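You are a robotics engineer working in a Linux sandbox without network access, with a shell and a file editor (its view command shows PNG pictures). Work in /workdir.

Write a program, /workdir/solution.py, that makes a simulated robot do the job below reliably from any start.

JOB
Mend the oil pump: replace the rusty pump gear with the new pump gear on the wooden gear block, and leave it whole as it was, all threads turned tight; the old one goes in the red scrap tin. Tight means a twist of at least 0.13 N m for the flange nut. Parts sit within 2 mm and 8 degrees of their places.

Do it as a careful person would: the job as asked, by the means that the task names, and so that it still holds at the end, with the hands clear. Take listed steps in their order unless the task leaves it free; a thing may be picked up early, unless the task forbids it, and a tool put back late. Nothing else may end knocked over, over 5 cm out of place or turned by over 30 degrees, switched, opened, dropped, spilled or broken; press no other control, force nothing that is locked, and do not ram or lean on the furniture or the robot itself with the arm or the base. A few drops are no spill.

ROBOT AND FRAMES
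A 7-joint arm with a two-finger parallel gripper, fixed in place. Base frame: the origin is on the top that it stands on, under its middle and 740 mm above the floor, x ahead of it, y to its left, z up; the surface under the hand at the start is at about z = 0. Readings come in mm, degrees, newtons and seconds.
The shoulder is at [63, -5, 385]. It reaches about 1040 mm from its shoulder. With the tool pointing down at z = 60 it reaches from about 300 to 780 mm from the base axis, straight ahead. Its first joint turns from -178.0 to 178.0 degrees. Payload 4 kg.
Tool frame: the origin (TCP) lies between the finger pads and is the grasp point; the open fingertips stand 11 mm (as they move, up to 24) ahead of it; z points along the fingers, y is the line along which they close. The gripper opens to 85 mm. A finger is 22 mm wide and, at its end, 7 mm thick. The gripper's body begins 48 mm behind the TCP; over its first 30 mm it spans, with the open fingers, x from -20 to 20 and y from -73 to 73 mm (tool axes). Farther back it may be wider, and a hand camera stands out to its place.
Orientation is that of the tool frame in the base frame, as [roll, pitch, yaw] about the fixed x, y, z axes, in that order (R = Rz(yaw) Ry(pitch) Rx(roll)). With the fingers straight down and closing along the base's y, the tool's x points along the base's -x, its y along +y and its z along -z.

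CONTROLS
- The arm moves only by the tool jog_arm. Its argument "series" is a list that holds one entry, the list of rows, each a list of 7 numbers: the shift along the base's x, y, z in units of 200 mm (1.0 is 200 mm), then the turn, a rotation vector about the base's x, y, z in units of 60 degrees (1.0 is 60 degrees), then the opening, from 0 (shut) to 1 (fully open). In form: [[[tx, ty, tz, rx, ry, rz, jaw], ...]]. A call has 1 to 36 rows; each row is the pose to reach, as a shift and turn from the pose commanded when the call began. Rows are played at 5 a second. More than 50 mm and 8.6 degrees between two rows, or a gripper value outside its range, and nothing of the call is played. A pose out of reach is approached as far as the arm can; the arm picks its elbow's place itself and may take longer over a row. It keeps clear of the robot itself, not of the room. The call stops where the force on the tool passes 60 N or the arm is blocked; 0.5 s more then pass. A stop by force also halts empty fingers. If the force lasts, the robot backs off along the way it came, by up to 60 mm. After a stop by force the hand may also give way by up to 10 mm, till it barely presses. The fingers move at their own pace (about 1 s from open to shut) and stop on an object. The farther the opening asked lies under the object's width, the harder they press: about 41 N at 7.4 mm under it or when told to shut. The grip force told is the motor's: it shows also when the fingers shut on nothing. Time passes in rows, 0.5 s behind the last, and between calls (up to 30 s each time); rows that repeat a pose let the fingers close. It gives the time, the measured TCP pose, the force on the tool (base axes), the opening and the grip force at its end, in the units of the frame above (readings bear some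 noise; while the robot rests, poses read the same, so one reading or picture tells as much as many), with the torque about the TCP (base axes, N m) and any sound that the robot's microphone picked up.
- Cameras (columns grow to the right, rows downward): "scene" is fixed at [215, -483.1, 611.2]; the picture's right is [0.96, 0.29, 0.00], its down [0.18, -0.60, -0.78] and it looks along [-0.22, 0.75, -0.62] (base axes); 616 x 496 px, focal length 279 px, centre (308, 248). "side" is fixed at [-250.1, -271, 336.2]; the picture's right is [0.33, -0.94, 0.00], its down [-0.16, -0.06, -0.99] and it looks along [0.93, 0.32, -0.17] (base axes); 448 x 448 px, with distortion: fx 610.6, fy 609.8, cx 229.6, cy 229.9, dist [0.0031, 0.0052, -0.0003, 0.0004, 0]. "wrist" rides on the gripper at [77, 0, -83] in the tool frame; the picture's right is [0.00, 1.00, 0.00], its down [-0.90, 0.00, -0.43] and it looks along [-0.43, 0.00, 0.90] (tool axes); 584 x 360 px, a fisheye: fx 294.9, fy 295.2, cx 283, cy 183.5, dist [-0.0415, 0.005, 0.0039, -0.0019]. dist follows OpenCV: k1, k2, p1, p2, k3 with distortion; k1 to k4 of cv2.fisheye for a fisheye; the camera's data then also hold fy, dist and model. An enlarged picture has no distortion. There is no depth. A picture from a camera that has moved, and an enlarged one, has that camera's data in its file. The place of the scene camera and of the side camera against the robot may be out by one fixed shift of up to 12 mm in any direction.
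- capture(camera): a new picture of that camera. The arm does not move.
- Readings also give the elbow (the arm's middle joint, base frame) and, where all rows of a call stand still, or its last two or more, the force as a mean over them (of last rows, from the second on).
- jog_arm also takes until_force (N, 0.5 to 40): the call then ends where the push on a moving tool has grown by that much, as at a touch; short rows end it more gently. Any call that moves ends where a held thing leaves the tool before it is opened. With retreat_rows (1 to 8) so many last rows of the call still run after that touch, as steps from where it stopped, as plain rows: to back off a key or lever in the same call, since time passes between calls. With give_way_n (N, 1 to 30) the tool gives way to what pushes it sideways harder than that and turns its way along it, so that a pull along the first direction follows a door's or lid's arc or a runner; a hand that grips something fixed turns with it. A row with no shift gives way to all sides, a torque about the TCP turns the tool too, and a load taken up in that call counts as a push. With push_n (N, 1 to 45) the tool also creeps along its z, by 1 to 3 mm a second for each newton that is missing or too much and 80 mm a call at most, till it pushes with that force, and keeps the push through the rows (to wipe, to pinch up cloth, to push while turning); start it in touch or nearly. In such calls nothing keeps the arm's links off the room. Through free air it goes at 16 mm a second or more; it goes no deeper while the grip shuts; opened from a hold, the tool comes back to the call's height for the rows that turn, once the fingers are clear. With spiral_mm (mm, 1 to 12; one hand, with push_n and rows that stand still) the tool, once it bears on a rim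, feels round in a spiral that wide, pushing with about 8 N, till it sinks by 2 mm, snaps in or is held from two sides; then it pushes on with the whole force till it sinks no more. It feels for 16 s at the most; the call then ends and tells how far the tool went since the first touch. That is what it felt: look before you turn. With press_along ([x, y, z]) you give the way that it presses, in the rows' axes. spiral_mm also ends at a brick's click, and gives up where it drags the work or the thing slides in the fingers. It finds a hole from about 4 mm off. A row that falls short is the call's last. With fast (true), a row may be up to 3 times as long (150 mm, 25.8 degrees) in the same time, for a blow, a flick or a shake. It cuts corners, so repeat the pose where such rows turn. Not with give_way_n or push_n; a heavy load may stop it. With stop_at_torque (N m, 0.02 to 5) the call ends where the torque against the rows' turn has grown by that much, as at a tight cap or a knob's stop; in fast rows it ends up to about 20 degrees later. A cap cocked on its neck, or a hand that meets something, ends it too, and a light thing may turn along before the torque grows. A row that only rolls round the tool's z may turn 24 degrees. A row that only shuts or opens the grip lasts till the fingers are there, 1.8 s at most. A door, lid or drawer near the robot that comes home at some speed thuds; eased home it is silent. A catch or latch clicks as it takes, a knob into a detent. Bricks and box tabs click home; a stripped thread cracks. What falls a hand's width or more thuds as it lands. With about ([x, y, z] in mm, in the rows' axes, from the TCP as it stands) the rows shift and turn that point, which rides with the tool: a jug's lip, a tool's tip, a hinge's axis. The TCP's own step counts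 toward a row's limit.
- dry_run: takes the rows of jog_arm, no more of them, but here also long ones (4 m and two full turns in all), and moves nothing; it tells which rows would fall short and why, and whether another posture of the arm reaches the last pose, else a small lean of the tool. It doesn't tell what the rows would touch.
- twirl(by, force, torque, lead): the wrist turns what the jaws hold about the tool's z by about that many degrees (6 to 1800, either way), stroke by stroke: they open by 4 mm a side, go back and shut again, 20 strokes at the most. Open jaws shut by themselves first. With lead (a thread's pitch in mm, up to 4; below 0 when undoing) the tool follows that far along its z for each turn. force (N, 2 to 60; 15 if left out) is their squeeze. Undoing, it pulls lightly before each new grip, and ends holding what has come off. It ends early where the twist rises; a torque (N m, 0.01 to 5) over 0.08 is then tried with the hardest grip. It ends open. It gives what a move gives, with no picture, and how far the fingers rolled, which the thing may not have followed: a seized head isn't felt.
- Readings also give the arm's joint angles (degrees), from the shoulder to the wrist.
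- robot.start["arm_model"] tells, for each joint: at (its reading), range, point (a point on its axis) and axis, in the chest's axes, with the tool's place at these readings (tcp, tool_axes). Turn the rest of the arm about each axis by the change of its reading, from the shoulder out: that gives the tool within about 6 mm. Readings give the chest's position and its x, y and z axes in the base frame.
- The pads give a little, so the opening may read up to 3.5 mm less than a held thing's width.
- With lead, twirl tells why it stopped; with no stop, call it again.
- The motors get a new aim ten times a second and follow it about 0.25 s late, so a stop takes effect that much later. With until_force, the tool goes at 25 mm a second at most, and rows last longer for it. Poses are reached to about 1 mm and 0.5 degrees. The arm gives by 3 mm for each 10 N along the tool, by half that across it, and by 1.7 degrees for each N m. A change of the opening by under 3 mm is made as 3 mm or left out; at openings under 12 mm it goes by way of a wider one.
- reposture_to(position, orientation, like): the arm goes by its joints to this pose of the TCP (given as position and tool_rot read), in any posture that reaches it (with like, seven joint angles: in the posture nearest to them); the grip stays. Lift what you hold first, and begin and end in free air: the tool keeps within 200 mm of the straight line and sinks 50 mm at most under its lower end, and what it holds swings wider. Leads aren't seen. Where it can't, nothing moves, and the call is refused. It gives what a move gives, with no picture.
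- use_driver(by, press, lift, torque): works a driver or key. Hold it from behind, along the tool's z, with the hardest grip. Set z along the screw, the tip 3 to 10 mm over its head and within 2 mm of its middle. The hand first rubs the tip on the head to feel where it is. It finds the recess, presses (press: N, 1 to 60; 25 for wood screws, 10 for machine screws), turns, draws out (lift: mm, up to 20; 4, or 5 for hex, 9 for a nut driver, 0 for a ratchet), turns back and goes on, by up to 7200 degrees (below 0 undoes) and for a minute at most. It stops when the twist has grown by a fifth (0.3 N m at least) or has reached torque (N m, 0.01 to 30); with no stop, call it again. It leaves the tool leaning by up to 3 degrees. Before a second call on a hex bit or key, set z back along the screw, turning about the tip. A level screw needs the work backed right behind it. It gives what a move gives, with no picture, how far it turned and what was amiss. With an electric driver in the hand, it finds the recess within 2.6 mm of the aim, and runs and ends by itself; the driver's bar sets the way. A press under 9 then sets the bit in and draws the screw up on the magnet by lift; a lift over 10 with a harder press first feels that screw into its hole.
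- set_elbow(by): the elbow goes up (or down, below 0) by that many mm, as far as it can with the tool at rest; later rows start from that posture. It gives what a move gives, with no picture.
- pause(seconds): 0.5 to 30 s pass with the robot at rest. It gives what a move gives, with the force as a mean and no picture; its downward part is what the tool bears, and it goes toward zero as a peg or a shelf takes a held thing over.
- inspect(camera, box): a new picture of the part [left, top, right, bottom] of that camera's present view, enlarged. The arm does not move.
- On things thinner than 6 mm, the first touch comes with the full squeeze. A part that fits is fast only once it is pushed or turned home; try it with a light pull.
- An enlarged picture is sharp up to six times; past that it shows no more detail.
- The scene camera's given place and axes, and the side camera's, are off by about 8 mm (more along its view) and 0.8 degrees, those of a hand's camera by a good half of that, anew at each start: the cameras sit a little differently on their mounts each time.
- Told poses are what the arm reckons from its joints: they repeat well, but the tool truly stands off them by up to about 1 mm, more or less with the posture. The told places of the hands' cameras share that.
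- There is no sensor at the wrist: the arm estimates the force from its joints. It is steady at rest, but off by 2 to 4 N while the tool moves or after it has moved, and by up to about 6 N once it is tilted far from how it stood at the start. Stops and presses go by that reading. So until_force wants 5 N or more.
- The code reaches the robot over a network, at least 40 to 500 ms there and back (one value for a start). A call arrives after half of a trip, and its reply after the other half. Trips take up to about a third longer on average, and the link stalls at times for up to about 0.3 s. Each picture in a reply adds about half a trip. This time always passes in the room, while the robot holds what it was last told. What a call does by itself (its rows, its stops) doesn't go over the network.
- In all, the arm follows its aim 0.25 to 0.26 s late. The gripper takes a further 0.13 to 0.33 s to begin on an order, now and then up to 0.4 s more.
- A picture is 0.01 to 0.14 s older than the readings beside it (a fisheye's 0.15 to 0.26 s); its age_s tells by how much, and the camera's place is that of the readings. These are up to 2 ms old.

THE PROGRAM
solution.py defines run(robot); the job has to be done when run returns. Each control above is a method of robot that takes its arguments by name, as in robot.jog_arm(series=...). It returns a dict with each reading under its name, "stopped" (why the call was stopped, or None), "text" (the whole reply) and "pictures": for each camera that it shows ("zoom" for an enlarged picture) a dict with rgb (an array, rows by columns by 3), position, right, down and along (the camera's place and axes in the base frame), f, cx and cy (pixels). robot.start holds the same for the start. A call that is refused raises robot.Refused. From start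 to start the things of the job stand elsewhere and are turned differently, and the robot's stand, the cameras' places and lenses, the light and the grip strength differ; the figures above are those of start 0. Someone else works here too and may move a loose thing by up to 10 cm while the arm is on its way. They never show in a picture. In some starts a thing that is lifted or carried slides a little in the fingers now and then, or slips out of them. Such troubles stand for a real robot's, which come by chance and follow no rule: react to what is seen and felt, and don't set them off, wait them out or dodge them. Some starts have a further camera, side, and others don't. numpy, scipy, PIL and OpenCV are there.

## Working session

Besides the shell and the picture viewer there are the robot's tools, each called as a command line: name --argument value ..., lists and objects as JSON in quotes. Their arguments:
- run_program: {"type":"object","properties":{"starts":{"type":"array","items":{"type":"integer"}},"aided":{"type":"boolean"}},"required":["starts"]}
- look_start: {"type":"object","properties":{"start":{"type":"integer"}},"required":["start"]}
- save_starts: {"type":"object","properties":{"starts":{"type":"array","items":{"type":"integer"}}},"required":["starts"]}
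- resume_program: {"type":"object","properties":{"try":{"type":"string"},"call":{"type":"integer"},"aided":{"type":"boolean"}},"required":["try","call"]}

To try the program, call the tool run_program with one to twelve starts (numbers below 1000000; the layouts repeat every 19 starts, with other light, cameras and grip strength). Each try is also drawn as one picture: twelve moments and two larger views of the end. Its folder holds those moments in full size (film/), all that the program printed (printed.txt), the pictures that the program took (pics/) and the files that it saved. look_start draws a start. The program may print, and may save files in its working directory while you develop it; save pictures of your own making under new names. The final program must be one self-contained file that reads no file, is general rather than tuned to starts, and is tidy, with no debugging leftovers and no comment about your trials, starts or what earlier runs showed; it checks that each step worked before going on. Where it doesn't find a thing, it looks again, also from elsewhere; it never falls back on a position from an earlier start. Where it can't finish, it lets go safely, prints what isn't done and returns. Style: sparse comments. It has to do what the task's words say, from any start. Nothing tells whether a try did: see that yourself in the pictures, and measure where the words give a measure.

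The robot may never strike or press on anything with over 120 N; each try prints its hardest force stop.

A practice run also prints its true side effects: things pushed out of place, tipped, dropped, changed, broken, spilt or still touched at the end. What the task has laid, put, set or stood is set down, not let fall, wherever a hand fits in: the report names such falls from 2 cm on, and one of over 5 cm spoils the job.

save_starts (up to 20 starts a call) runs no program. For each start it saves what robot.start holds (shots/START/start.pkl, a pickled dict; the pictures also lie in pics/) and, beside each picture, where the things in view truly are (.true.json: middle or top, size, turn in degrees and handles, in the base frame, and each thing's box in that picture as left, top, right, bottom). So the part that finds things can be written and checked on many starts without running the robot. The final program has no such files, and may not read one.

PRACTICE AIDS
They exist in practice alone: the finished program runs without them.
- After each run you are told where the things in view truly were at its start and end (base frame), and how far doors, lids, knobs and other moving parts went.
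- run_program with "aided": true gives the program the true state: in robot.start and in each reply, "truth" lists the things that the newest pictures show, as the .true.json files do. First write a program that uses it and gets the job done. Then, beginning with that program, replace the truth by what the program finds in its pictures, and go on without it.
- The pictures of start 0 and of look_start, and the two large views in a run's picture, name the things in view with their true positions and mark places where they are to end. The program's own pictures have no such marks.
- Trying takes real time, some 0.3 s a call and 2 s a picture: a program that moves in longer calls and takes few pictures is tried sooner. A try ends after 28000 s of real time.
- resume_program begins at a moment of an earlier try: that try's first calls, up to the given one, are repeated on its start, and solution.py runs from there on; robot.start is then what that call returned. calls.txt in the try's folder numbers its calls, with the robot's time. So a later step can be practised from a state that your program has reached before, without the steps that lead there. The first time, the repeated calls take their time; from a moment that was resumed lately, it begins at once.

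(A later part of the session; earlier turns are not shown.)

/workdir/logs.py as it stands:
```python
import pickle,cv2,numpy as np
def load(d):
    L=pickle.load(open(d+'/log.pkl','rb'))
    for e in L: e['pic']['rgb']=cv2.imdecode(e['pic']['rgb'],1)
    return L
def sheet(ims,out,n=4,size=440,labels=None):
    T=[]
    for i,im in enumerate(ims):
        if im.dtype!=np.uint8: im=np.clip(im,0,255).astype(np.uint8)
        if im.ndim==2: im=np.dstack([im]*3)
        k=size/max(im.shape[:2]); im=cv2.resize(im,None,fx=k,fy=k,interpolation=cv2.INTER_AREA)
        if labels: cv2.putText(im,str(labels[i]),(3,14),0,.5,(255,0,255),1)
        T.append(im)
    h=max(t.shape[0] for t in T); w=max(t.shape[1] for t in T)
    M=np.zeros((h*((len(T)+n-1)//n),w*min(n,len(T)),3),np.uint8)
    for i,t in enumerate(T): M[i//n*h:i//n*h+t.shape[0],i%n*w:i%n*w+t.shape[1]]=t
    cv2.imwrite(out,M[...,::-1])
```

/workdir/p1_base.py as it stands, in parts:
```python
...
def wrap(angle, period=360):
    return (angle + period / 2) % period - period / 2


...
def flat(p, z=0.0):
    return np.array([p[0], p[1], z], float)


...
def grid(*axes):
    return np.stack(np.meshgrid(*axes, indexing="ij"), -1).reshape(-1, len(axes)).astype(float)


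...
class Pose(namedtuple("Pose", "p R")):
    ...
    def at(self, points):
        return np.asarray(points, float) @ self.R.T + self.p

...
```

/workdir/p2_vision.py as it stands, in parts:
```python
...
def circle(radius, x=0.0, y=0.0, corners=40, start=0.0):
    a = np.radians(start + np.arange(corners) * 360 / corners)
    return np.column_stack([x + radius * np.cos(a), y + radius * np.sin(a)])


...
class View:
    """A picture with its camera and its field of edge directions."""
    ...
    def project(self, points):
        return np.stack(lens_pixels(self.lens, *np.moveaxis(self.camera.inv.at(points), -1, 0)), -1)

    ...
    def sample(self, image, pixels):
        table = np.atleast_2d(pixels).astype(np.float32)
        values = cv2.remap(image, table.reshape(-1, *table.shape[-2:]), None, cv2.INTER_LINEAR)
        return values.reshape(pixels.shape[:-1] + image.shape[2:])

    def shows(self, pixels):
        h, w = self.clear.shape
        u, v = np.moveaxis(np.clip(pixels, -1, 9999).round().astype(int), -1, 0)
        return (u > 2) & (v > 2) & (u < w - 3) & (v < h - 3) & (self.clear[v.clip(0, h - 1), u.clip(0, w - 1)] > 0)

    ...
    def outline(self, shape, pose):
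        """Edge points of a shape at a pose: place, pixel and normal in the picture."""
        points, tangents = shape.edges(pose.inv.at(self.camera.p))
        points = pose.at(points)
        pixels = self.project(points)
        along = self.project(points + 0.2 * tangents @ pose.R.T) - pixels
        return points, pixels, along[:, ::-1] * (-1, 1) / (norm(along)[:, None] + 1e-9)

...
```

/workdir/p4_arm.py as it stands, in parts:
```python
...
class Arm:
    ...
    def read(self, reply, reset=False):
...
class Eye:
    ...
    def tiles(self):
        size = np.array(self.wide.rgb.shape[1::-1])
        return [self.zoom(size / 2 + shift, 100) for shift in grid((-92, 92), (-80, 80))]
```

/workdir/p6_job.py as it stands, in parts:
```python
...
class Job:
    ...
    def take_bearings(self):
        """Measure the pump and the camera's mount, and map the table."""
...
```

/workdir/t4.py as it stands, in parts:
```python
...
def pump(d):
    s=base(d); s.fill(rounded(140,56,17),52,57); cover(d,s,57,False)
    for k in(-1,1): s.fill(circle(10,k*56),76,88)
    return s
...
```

run_program --starts '[19,23,27,33,34,37]' --aided true

```text
start 19: the program ran to its end; ended at 40 s after 29 calls; force stops 0; side effects: none; picture: runs/013_start19/film.png
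truly, at the start (base frame, mm): pump gear middle [325.0, 103.0, 28.0], turned 9.0 degrees; brass wear plate middle [474.0, 134.0, 55.0], turned -135.0 degrees; pump cover middle [474.0, 134.0, 69.0], turned -135.0 degrees; flange nut middle [513.0, 174.0, 82.0], turned -135.0 degrees; flange nut middle [434.0, 95.0, 82.0], turned -135.0 degrees; scrap top [512.0, 3.0, 4.0], turned -141.0 degrees; oil pump leaflet middle [617.0, -171.0, 133.0], turned -136.0 degrees; red scrap tin middle [512.0, 3.0, 18.0], turned -141.0 degrees; wooden gear block middle [332.0, 35.0, 13.0], turned -135.0 degrees; black lock washer middle [293.0, -96.0, 19.0], turned 8.0 degrees; red-ringed gear middle [293.0, -216.0, 22.0], turned -113.0 degrees; distance sleeve middle [233.0, -35.0, 15.0], turned -25.0 degrees; needle bearing middle [233.0, -156.0, 22.0], turned -124.0 degrees; left gear board middle [233.0, -156.0, 9.0], turned -135.0 degrees; ribbed wooden rest middle [647.0, 258.0, 8.0], turned -135.0 degrees
truly, at the end (base frame, mm): pump gear middle [325.0, 103.0, 28.0], turned 9.0 degrees; brass wear plate middle [474.0, 134.0, 55.0], turned -135.0 degrees; pump cover middle [474.0, 134.0, 69.0], turned -135.0 degrees; flange nut middle [513.0, 174.0, 82.0], turned -135.0 degrees; flange nut middle [434.0, 95.0, 82.0], turned -135.0 degrees; scrap top [512.0, 3.0, 4.0], turned -141.0 degrees; red scrap tin middle [512.0, 3.0, 18.0], turned -141.0 degrees; wooden gear block middle [332.0, 35.0, 13.0], turned -135.0 degrees; ribbed wooden rest middle [647.0, 258.0, 8.0], turned -135.0 degrees; black lock washer middle [293.0, -96.0, 19.0], turned 8.0 degrees; distance sleeve middle [233.0, -35.0, 15.0], turned -25.0 degrees; oil pump leaflet middle [617.0, -171.0, 133.0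], turned -136.0 degrees; needle bearing middle [233.0, -156.0, 22.0], turned -124.0 degrees; yellow-ringed gear middle [173.0, -95.0, 18.0], turned -36.0 degrees; left gear board middle [233.0, -156.0, 9.0], turned -135.0 degrees; red-ringed gear middle [293.0, -216.0, 22.0], turned -113.0 degrees

start 23: the program ran to its end; ended at 43 s after 29 calls; force stops 0; side effects: none; picture: runs/013_start23/film.png
truly, at the start (base frame, mm): pump gear middle [354.0, 558.0, 28.0], turned 17.0 degrees; brass wear plate middle [240.0, 530.0, 55.0], turned -90.0 degrees; pump cover middle [240.0, 530.0, 69.0], turned -90.0 degrees; flange nut middle [240.0, 586.0, 82.0], turned -90.0 degrees; flange nut middle [240.0, 474.0, 82.0], turned -90.0 degrees; scrap top [365.0, 428.0, 4.0], turned -91.0 degrees; wooden gear block middle [210.0, 360.0, 13.0], turned -90.0 degrees; distance sleeve middle [190.0, 240.0, 15.0], turned 20.0 degrees
truly, at the end (base frame, mm): pump gear middle [354.0, 558.0, 28.0], turned 17.0 degrees; brass wear plate middle [240.0, 530.0, 55.0], turned -90.0 degrees; pump cover middle [240.0, 530.0, 69.0], turned -90.0 degrees; flange nut middle [240.0, 586.0, 82.0], turned -90.0 degrees; flange nut middle [240.0, 474.0, 82.0], turned -90.0 degrees; scrap top [365.0, 428.0, 4.0], turned -91.0 degrees; red scrap tin middle [365.0, 428.0, 18.0], turned -91.0 degrees; wooden gear block middle [210.0, 360.0, 13.0], turned -90.0 degrees; ribbed wooden rest middle [275.0, 740.0, 8.0], turned -90.0 degrees; oil pump leaflet middle [537.0, 470.0, 133.0], turned -93.0 degrees; black lock washer middle [275.0, 240.0, 19.0], turned 53.0 degrees; distance sleeve middle [190.0, 240.0, 15.0], turned 20.0 degrees; needle bearing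 middle [275.0, 155.0, 22.0], turned -79.0 degrees; yellow-ringed gear middle [190.0, 155.0, 18.0], turned 9.0 degrees; left gear board middle [275.0, 155.0, 9.0], turned -90.0 degrees; red-ringed gear middle [360.0, 155.0, 22.0], turned -68.0 degrees

start 27: the program ran to its end; ended at 34 s after 29 calls; force stops 0; side effects: none; picture: runs/013_start27/film.png
truly, at the start (base frame, mm): pump gear middle [333.0, 155.0, 28.0], turned -108.0 degrees; brass wear plate middle [320.0, 240.0, 55.0], turned 0.0 degrees; pump cover middle [320.0, 240.0, 69.0], turned 0.0 degrees; flange nut middle [264.0, 240.0, 82.0], turned 0.0 degrees; flange nut middle [376.0, 240.0, 82.0], turned 0.0 degrees; scrap top [464.0, 357.0, 4.0], turned -8.0 degrees; oil pump leaflet middle [269.0, 535.0, 133.0], turned 2.0 degrees; ribbed wooden rest middle [110.0, 275.0, 8.0], turned 0.0 degrees
truly, at the end (base frame, mm): pump gear middle [333.0, 155.0, 28.0], turned -108.0 degrees; brass wear plate middle [320.0, 240.0, 55.0], turned 0.0 degrees; pump cover middle [320.0, 240.0, 69.0], turned 0.0 degrees; flange nut middle [264.0, 240.0, 82.0], turned 0.0 degrees; flange nut middle [376.0, 240.0, 82.0], turned 0.0 degrees; scrap top [464.0, 357.0, 4.0], turned -8.0 degrees; wooden gear block middle [490.0, 210.0, 13.0], turned 0.0 degrees; red scrap tin middle [464.0, 357.0, 18.0], turned -8.0 degrees; ribbed wooden rest middle [110.0, 275.0, 8.0], turned 0.0 degrees; oil pump leaflet middle [269.0, 535.0, 133.0], turned 2.0 degrees; black lock washer middle [610.0, 275.0, 19.0], turned 143.0 degrees; distance sleeve middle [610.0, 190.0, 15.0], turned 110.0 degrees; needle bearing middle [695.0, 275.0, 22.0], turned 11.0 degrees; yellow-ringed gear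 middle [695.0, 190.0, 18.0], turned 99.0 degrees; left gear board middle [695.0, 275.0, 9.0], turned 0.0 degrees; red-ringed gear middle [695.0, 360.0, 22.0], turned 22.0 degrees

start 33: the program ran to its end; ended at 31 s after 29 calls; force stops 0; side effects: none; picture: runs/013_start33/film.png
truly, at the start (base frame, mm): pump gear middle [635.0, -333.0, 28.0], turned 73.0 degrees; brass wear plate middle [630.0, -240.0, 55.0], turned 180.0 degrees; pump cover middle [630.0, -240.0, 69.0], turned -180.0 degrees; flange nut middle [686.0, -240.0, 82.0], turned -180.0 degrees; flange nut middle [574.0, -240.0, 82.0], turned -180.0 degrees; scrap top [480.0, -357.0, 4.0], turned -179.0 degrees; wooden gear block middle [460.0, -210.0, 13.0], turned 180.0 degrees; red scrap tin middle [480.0, -357.0, 18.0], turned -179.0 degrees; distance sleeve middle [340.0, -190.0, 15.0], turned -70.0 degrees; black lock washer middle [340.0, -275.0, 19.0], turned -37.0 degrees; yellow-ringed gear middle [255.0, -190.0, 18.0], turned -81.0 degrees; needle bearing middle [255.0, -275.0, 22.0], turned -169.0 degrees; left gear board middle [255.0, -275.0, 9.0], turned 180.0 degrees; oil pump leaflet middle [572.0, -544.0, 133.0], turned -178.0 degrees; red-ringed gear middle [255.0, -360.0, 22.0], turned -158.0 degrees; brass synchro ring middle [170.0, -190.0, 20.0], turned -147.0 degrees
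truly, at the end (base frame, mm): pump gear middle [635.0, -333.0, 28.0], turned 73.0 degrees; brass wear plate middle [630.0, -240.0, 55.0], turned 180.0 degrees; pump cover middle [630.0, -240.0, 69.0], turned -180.0 degrees; flange nut middle [686.0, -240.0, 82.0], turned -180.0 degrees; flange nut middle [574.0, -240.0, 82.0], turned -180.0 degrees; scrap top [480.0, -357.0, 4.0], turned -179.0 degrees; wooden gear block middle [460.0, -210.0, 13.0], turned 180.0 degrees; red scrap tin middle [480.0, -357.0, 18.0], turned -179.0 degrees; ribbed wooden rest middle [840.0, -275.0, 8.0], turned 180.0 degrees; oil pump leaflet middle [572.0, -544.0, 133.0], turned -178.0 degrees; black lock washer middle [340.0, -275.0, 19.0], turned -37.0 degrees; distance sleeve middle [340.0, -190.0, 15.0], turned -70.0 degrees; needle bearing middle [255.0, -275.0, 22.0], turned -169.0 degrees; yellow-ringed gear middle [255.0, -190.0, 18.0], turned -81.0 degrees; left gear board middle [255.0, -275.0, 9.0], turned 180.0 degrees; red-ringed gear middle [255.0, -360.0, 22.0], turned -158.0 degrees

start 34: the program ran to its end; ended at 35 s after 29 calls; force stops 0; side effects: none; picture: runs/013_start34/film.png
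truly, at the start (base frame, mm): pump gear middle [122.0, 363.0, 22.0], turned -128.0 degrees; brass wear plate middle [240.0, 530.0, 55.0], turned -90.0 degrees; pump cover middle [240.0, 530.0, 69.0], turned -90.0 degrees; flange nut middle [240.0, 586.0, 82.0], turned -90.0 degrees; flange nut middle [240.0, 474.0, 82.0], turned -90.0 degrees; scrap top [322.0, 364.0, 4.0], turned -85.0 degrees; red-ringed gear middle [360.0, 155.0, 22.0], turned -68.0 degrees; mainshaft leaflet middle [539.0, -50.0, 133.0], turned -90.0 degrees; mainshaft nut middle [360.0, 70.0, 16.0], turned -90.0 degrees; needle bearing middle [275.0, 155.0, 22.0], turned -79.0 degrees; black lock washer middle [275.0, 240.0, 19.0], turned 53.0 degrees; left gear board middle [275.0, 155.0, 9.0], turned -90.0 degrees; grooved shift sleeve middle [275.0, 70.0, 21.0], turned -35.0 degrees; red scrap tin middle [322.0, 364.0, 18.0], turned -85.0 degrees; yellow-ringed gear middle [190.0, 155.0, 18.0], turned 9.0 degrees; distance sleeve middle [190.0, 240.0, 15.0], turned 20.0 degrees
truly, at the end (base frame, mm): pump gear middle [122.0, 363.0, 22.0], turned -128.0 degrees; brass wear plate middle [240.0, 530.0, 55.0], turned -90.0 degrees; pump cover middle [240.0, 530.0, 69.0], turned -90.0 degrees; flange nut middle [240.0, 586.0, 82.0], turned -90.0 degrees; flange nut middle [240.0, 474.0, 82.0], turned -90.0 degrees; scrap top [322.0, 364.0, 4.0], turned -85.0 degrees; wooden gear block middle [216.0, 375.0, 13.0], turned -97.0 degrees; red scrap tin middle [322.0, 364.0, 18.0], turned -85.0 degrees; ribbed wooden rest middle [275.0, 740.0, 8.0], turned -90.0 degrees; oil pump leaflet middle [549.0, 609.0, 133.0], turned -96.0 degrees; black lock washer middle [275.0, 240.0, 19.0],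 turned 53.0 degrees; distance sleeve middle [190.0, 240.0, 15.0], turned 20.0 degrees; needle bearing middle [275.0, 155.0, 22.0], turned -79.0 degrees; yellow-ringed gear middle [190.0, 155.0, 18.0], turned 9.0 degrees; left gear board middle [275.0, 155.0, 9.0], turned -90.0 degrees; red-ringed gear middle [360.0, 155.0, 22.0], turned -68.0 degrees

start 37: the program ran to its end; ended at 30 s after 29 calls; force stops 0; side effects: none; picture: runs/013_start37/film.png
truly, at the start (base frame, mm): pump gear middle [297.0, 55.0, 28.0], turned 136.0 degrees; brass wear plate middle [270.0, 190.0, 55.0], turned 0.0 degrees; pump cover middle [270.0, 190.0, 69.0], turned 0.0 degrees; flange nut middle [214.0, 190.0, 82.0], turned 0.0 degrees; flange nut middle [326.0, 190.0, 82.0], turned 0.0 degrees; scrap top [435.0, 290.0, 4.0], turned 0.0 degrees; red scrap tin middle [435.0, 290.0, 18.0], turned 0.0 degrees; wooden gear block middle [440.0, 160.0, 13.0], turned 0.0 degrees; black lock washer middle [560.0, 225.0, 19.0], turned 143.0 degrees; distance sleeve middle [560.0, 140.0, 15.0], turned 110.0 degrees; needle bearing middle [645.0, 225.0, 22.0], turned 11.0 degrees; red-ringed gear middle [645.0, 310.0, 22.0], turned 22.0 degrees; left gear board middle [645.0, 225.0, 9.0], turned 0.0 degrees; yellow-ringed gear middle [645.0, 140.0, 18.0], turned 99.0 degrees; oil pump leaflet middle [238.0, 458.0, 133.0], turned 1.0 degrees; grooved shift sleeve middle [730.0, 225.0, 21.0], turned 55.0 degrees
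truly, at the end (base frame, mm): pump gear middle [297.0, 55.0, 28.0], turned 136.0 degrees; brass wear plate middle [270.0, 190.0, 55.0], turned 0.0 degrees; pump cover middle [270.0, 190.0, 69.0], turned 0.0 degrees; flange nut middle [214.0, 190.0, 82.0], turned 0.0 degrees; flange nut middle [326.0, 190.0, 82.0], turned 0.0 degrees; scrap top [435.0, 290.0, 4.0], turned 0.0 degrees; wooden gear block middle [440.0, 160.0, 13.0], turned 0.0 degrees; red scrap tin middle [435.0, 290.0, 18.0], turned 0.0 degrees; ribbed wooden rest middle [60.0, 225.0, 8.0], turned 0.0 degrees; oil pump leaflet middle [238.0, 458.0, 133.0], turned 1.0 degrees; black lock washer middle [560.0, 225.0, 19.0], turned 143.0 degrees; distance sleeve middle [560.0, 140.0, 15.0], turned 110.0 degrees; needle bearing middle [645.0, 225.0, 22.0], turned 11.0 degrees; yellow-ringed gear middle [645.0, 140.0, 18.0], turned 99.0 degrees; left gear board middle [645.0, 225.0, 9.0], turned 0.0 degrees; red-ringed gear middle [645.0, 310.0, 22.0], turned 22.0 degrees
```

```bash
cd /workdir && grep -H -E 'calibrate|Error|raised' runs/013*/trace.txt | cut -c1-150
cat > replay.py <<'E'
"""offline: feed a logged run's replies to the program"""
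import glob,pickle,sys,cv2,numpy as np
from logs import sheet
np.set_printoptions(suppress=True,precision=2,linewidth=200)
for f in sorted(glob.glob('/workdir/p[0-9]_*.py')): exec(compile(open(f).read(),f,'exec'))
def unpack(r):
    r=dict(r)
    if r.get('pictures'): r['pictures']={k:dict(v,rgb=cv2.imdecode(v['rgb'],1)) for k,v in r['pictures'].items()}
    return r
class End(BaseException): pass
class Replay:
    Refused=KeyError
    def __init__(s,d,stop=None): s.L=pickle.load(open(d+'/log.pkl','rb')); s.start=unpack(s.L[0][2]); s.i=0; s.stop=stop or len(s.L)
    def __getattr__(s,name):
        def f(**kw):
            s.i+=1
            if s.i>=s.stop or s.L[s.i][0]!=name: raise End(s.i,name)
            return unpack(s.L[s.i][2])
        return f
def logview(L,i,mount):
    r=unpack(L[i][2]); j=max(k for k in range(i+1) if 'tool_rot' in L[k][2]); a=L[j][2]
    return View(list(r['pictures'].values())[0],mount,Pose(np.array(a['position']),Rotation.from_euler('xyz',a['tool_rot'],degrees=True).as_matrix()),a['width'])
def truth(L,i,name):
    for k in range(i,-1,-1):
        c=[t for t in L[k][2].get('truth') or [] if name in t['name']]
        if c: return c
def draw(v,*sp):
    im=v.rgb.copy()
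    for shape,pose in sp:
        _,px,_=v.outline(shape,pose)
        for u,ok in zip(px,v.shows(px)): cv2.circle(im,tuple((u*16).clip(-1e5,1e5).astype(int).tolist()),12,(0,255,0) if ok else (255,0,0),-1,shift=4)
    return im
E
cat > t9.py <<'E'
from replay import *
out={}
for d in sorted(glob.glob('runs/01[23]_*')):
    R=Replay(d); j=Job(R); j.take_bearings()
    for v in sum(j.tiles,[])+j.views: v.fields={}
    g=[t for t in sum([R.L[k][2].get('truth') or [] for k in range(len(R.L))],[]) if t['name']=='pump gear' and t['centre'][2]<35][0]
    c=truth(R.L,20,'pump cover')[0]
    print(d,j.pump.p-flat(c['centre']),wrap(j.pump.yaw-c['yaw'],180))
    out[d]=dict(tiles=[[v.__dict__ for v in t] for t in j.tiles],pump=j.pump,gear=g)
pickle.dump(out,open('v/tiles.pkl','wb'))
E
python t9.py
```

```text
runs/013_start19/trace.txt:29 40  calibrate  -> [P(474.0 134.0 0.0 y44.8 l0) P(1.4 -36.4 -103.7 y-0.0 l0)] 
runs/013_start23/trace.txt:29 42  calibrate  -> [P(239.6 531.1 0.0 y89.9 l0) P(-0.2 -38.1 -98.0 y0.3 l1)] 
runs/013_start27/trace.txt:29 33  calibrate  -> [P(319.6 239.9 -0.0 y-0.1 l0) P(-1.3 -29.6 -108.4 y-0.2 l0)] 
runs/013_start33/trace.txt:29 31  calibrate  -> [P(631.2 -239.8 0.0 y-0.1 l0) P(6.0 -35.1 -103.9 y-0.1 l0)] 
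runs/013_start34/trace.txt:29 35  calibrate  -> [P(239.7 530.2 -0.0 y90.1 l0) P(-0.2 -34.5 -112.6 y0.1 l1)] 
runs/013_start37/trace.txt:29 30  calibrate  -> [P(270.9 190.5 -0.0 y-0.3 l0) P(0.3 -34.8 -110.4 y0.3 l0)] 
runs/012_start22 [ 0.14 -0.68 -0.  ] -0.006774906817554438
runs/013_start19 [-0.04  0.04  0.  ] -0.22011755613141304
runs/013_start23 [-0.38  1.14  0.  ] -0.10805829490254837
runs/013_start27 [-0.42 -0.07 -0.  ] -0.09896062866982902
runs/013_start33 [1.18 0.19 0.  ] -0.05345158606746736
runs/013_start34 [-0.31  0.17 -0.  ] 0.06515403900874617
runs/013_start37 [ 0.95  0.45 -0.  ] -0.26812260366526175
```

```bash
cd /workdir && cat > t10.py <<'E'
from replay import *
def loadtiles():
    D=pickle.load(open('v/tiles.pkl','rb'))
    for d in D.values():
        T=[]
        for t in d['tiles']:
            T.append([])
            for x in t: v=View.__new__(View); v.__dict__=x; T[-1].append(v)
        d['tiles']=T
    return D
def blur(a,s): return cv2.GaussianBlur(a.astype(np.float32),(0,0),s)
def mosaic(views,cells):
    total,weight=np.zeros(cells.shape,np.float32),np.zeros(cells.shape[:2],np.float32)
    for v in views:
        px=v.project(cells); w=v.shows(px)*v.lens['f']
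        im=np.log(blur(v.rgb,0.4*v.lens['f']/400)+6)
        better=w>weight
        total[better]=v.sample(im,px)[better]; weight=np.maximum(w,weight)
    return total,weight>0
if __name__=='__main__':
  D=loadtiles(); ims=[]
  for name,d in list(D.items())[:6]:
    a=np.arange(-340,340); cells=d['pump'].at(grid(a,a,[0])).reshape(680,680,3)
    M=[mosaic(t,cells) for t in d['tiles']]
    band=[];ok=[];edge=[]
    for im,seen in M:
        g=im.mean(2); band.append(blur(g,1.2)-blur(g,4)); ok.append(cv2.erode(seen.astype(np.uint8),np.ones((13,13)))>0)
    best=np.zeros((680,680))
    for i,j in((0,1),(1,2),(0,2)):
        n=blur(band[i]*band[j],7)/np.sqrt(blur(band[i]**2,7)*blur(band[j]**2,7)+1e-10)
        best=np.maximum(best,n*(ok[i]&ok[j]))
    ims+=[np.exp(M[1][0])*M[1][1][...,None]*1.3,best*255]
  sheet(ims,'v/a.png',4,450)
E
python t10.py
```

```text
(no output)
```

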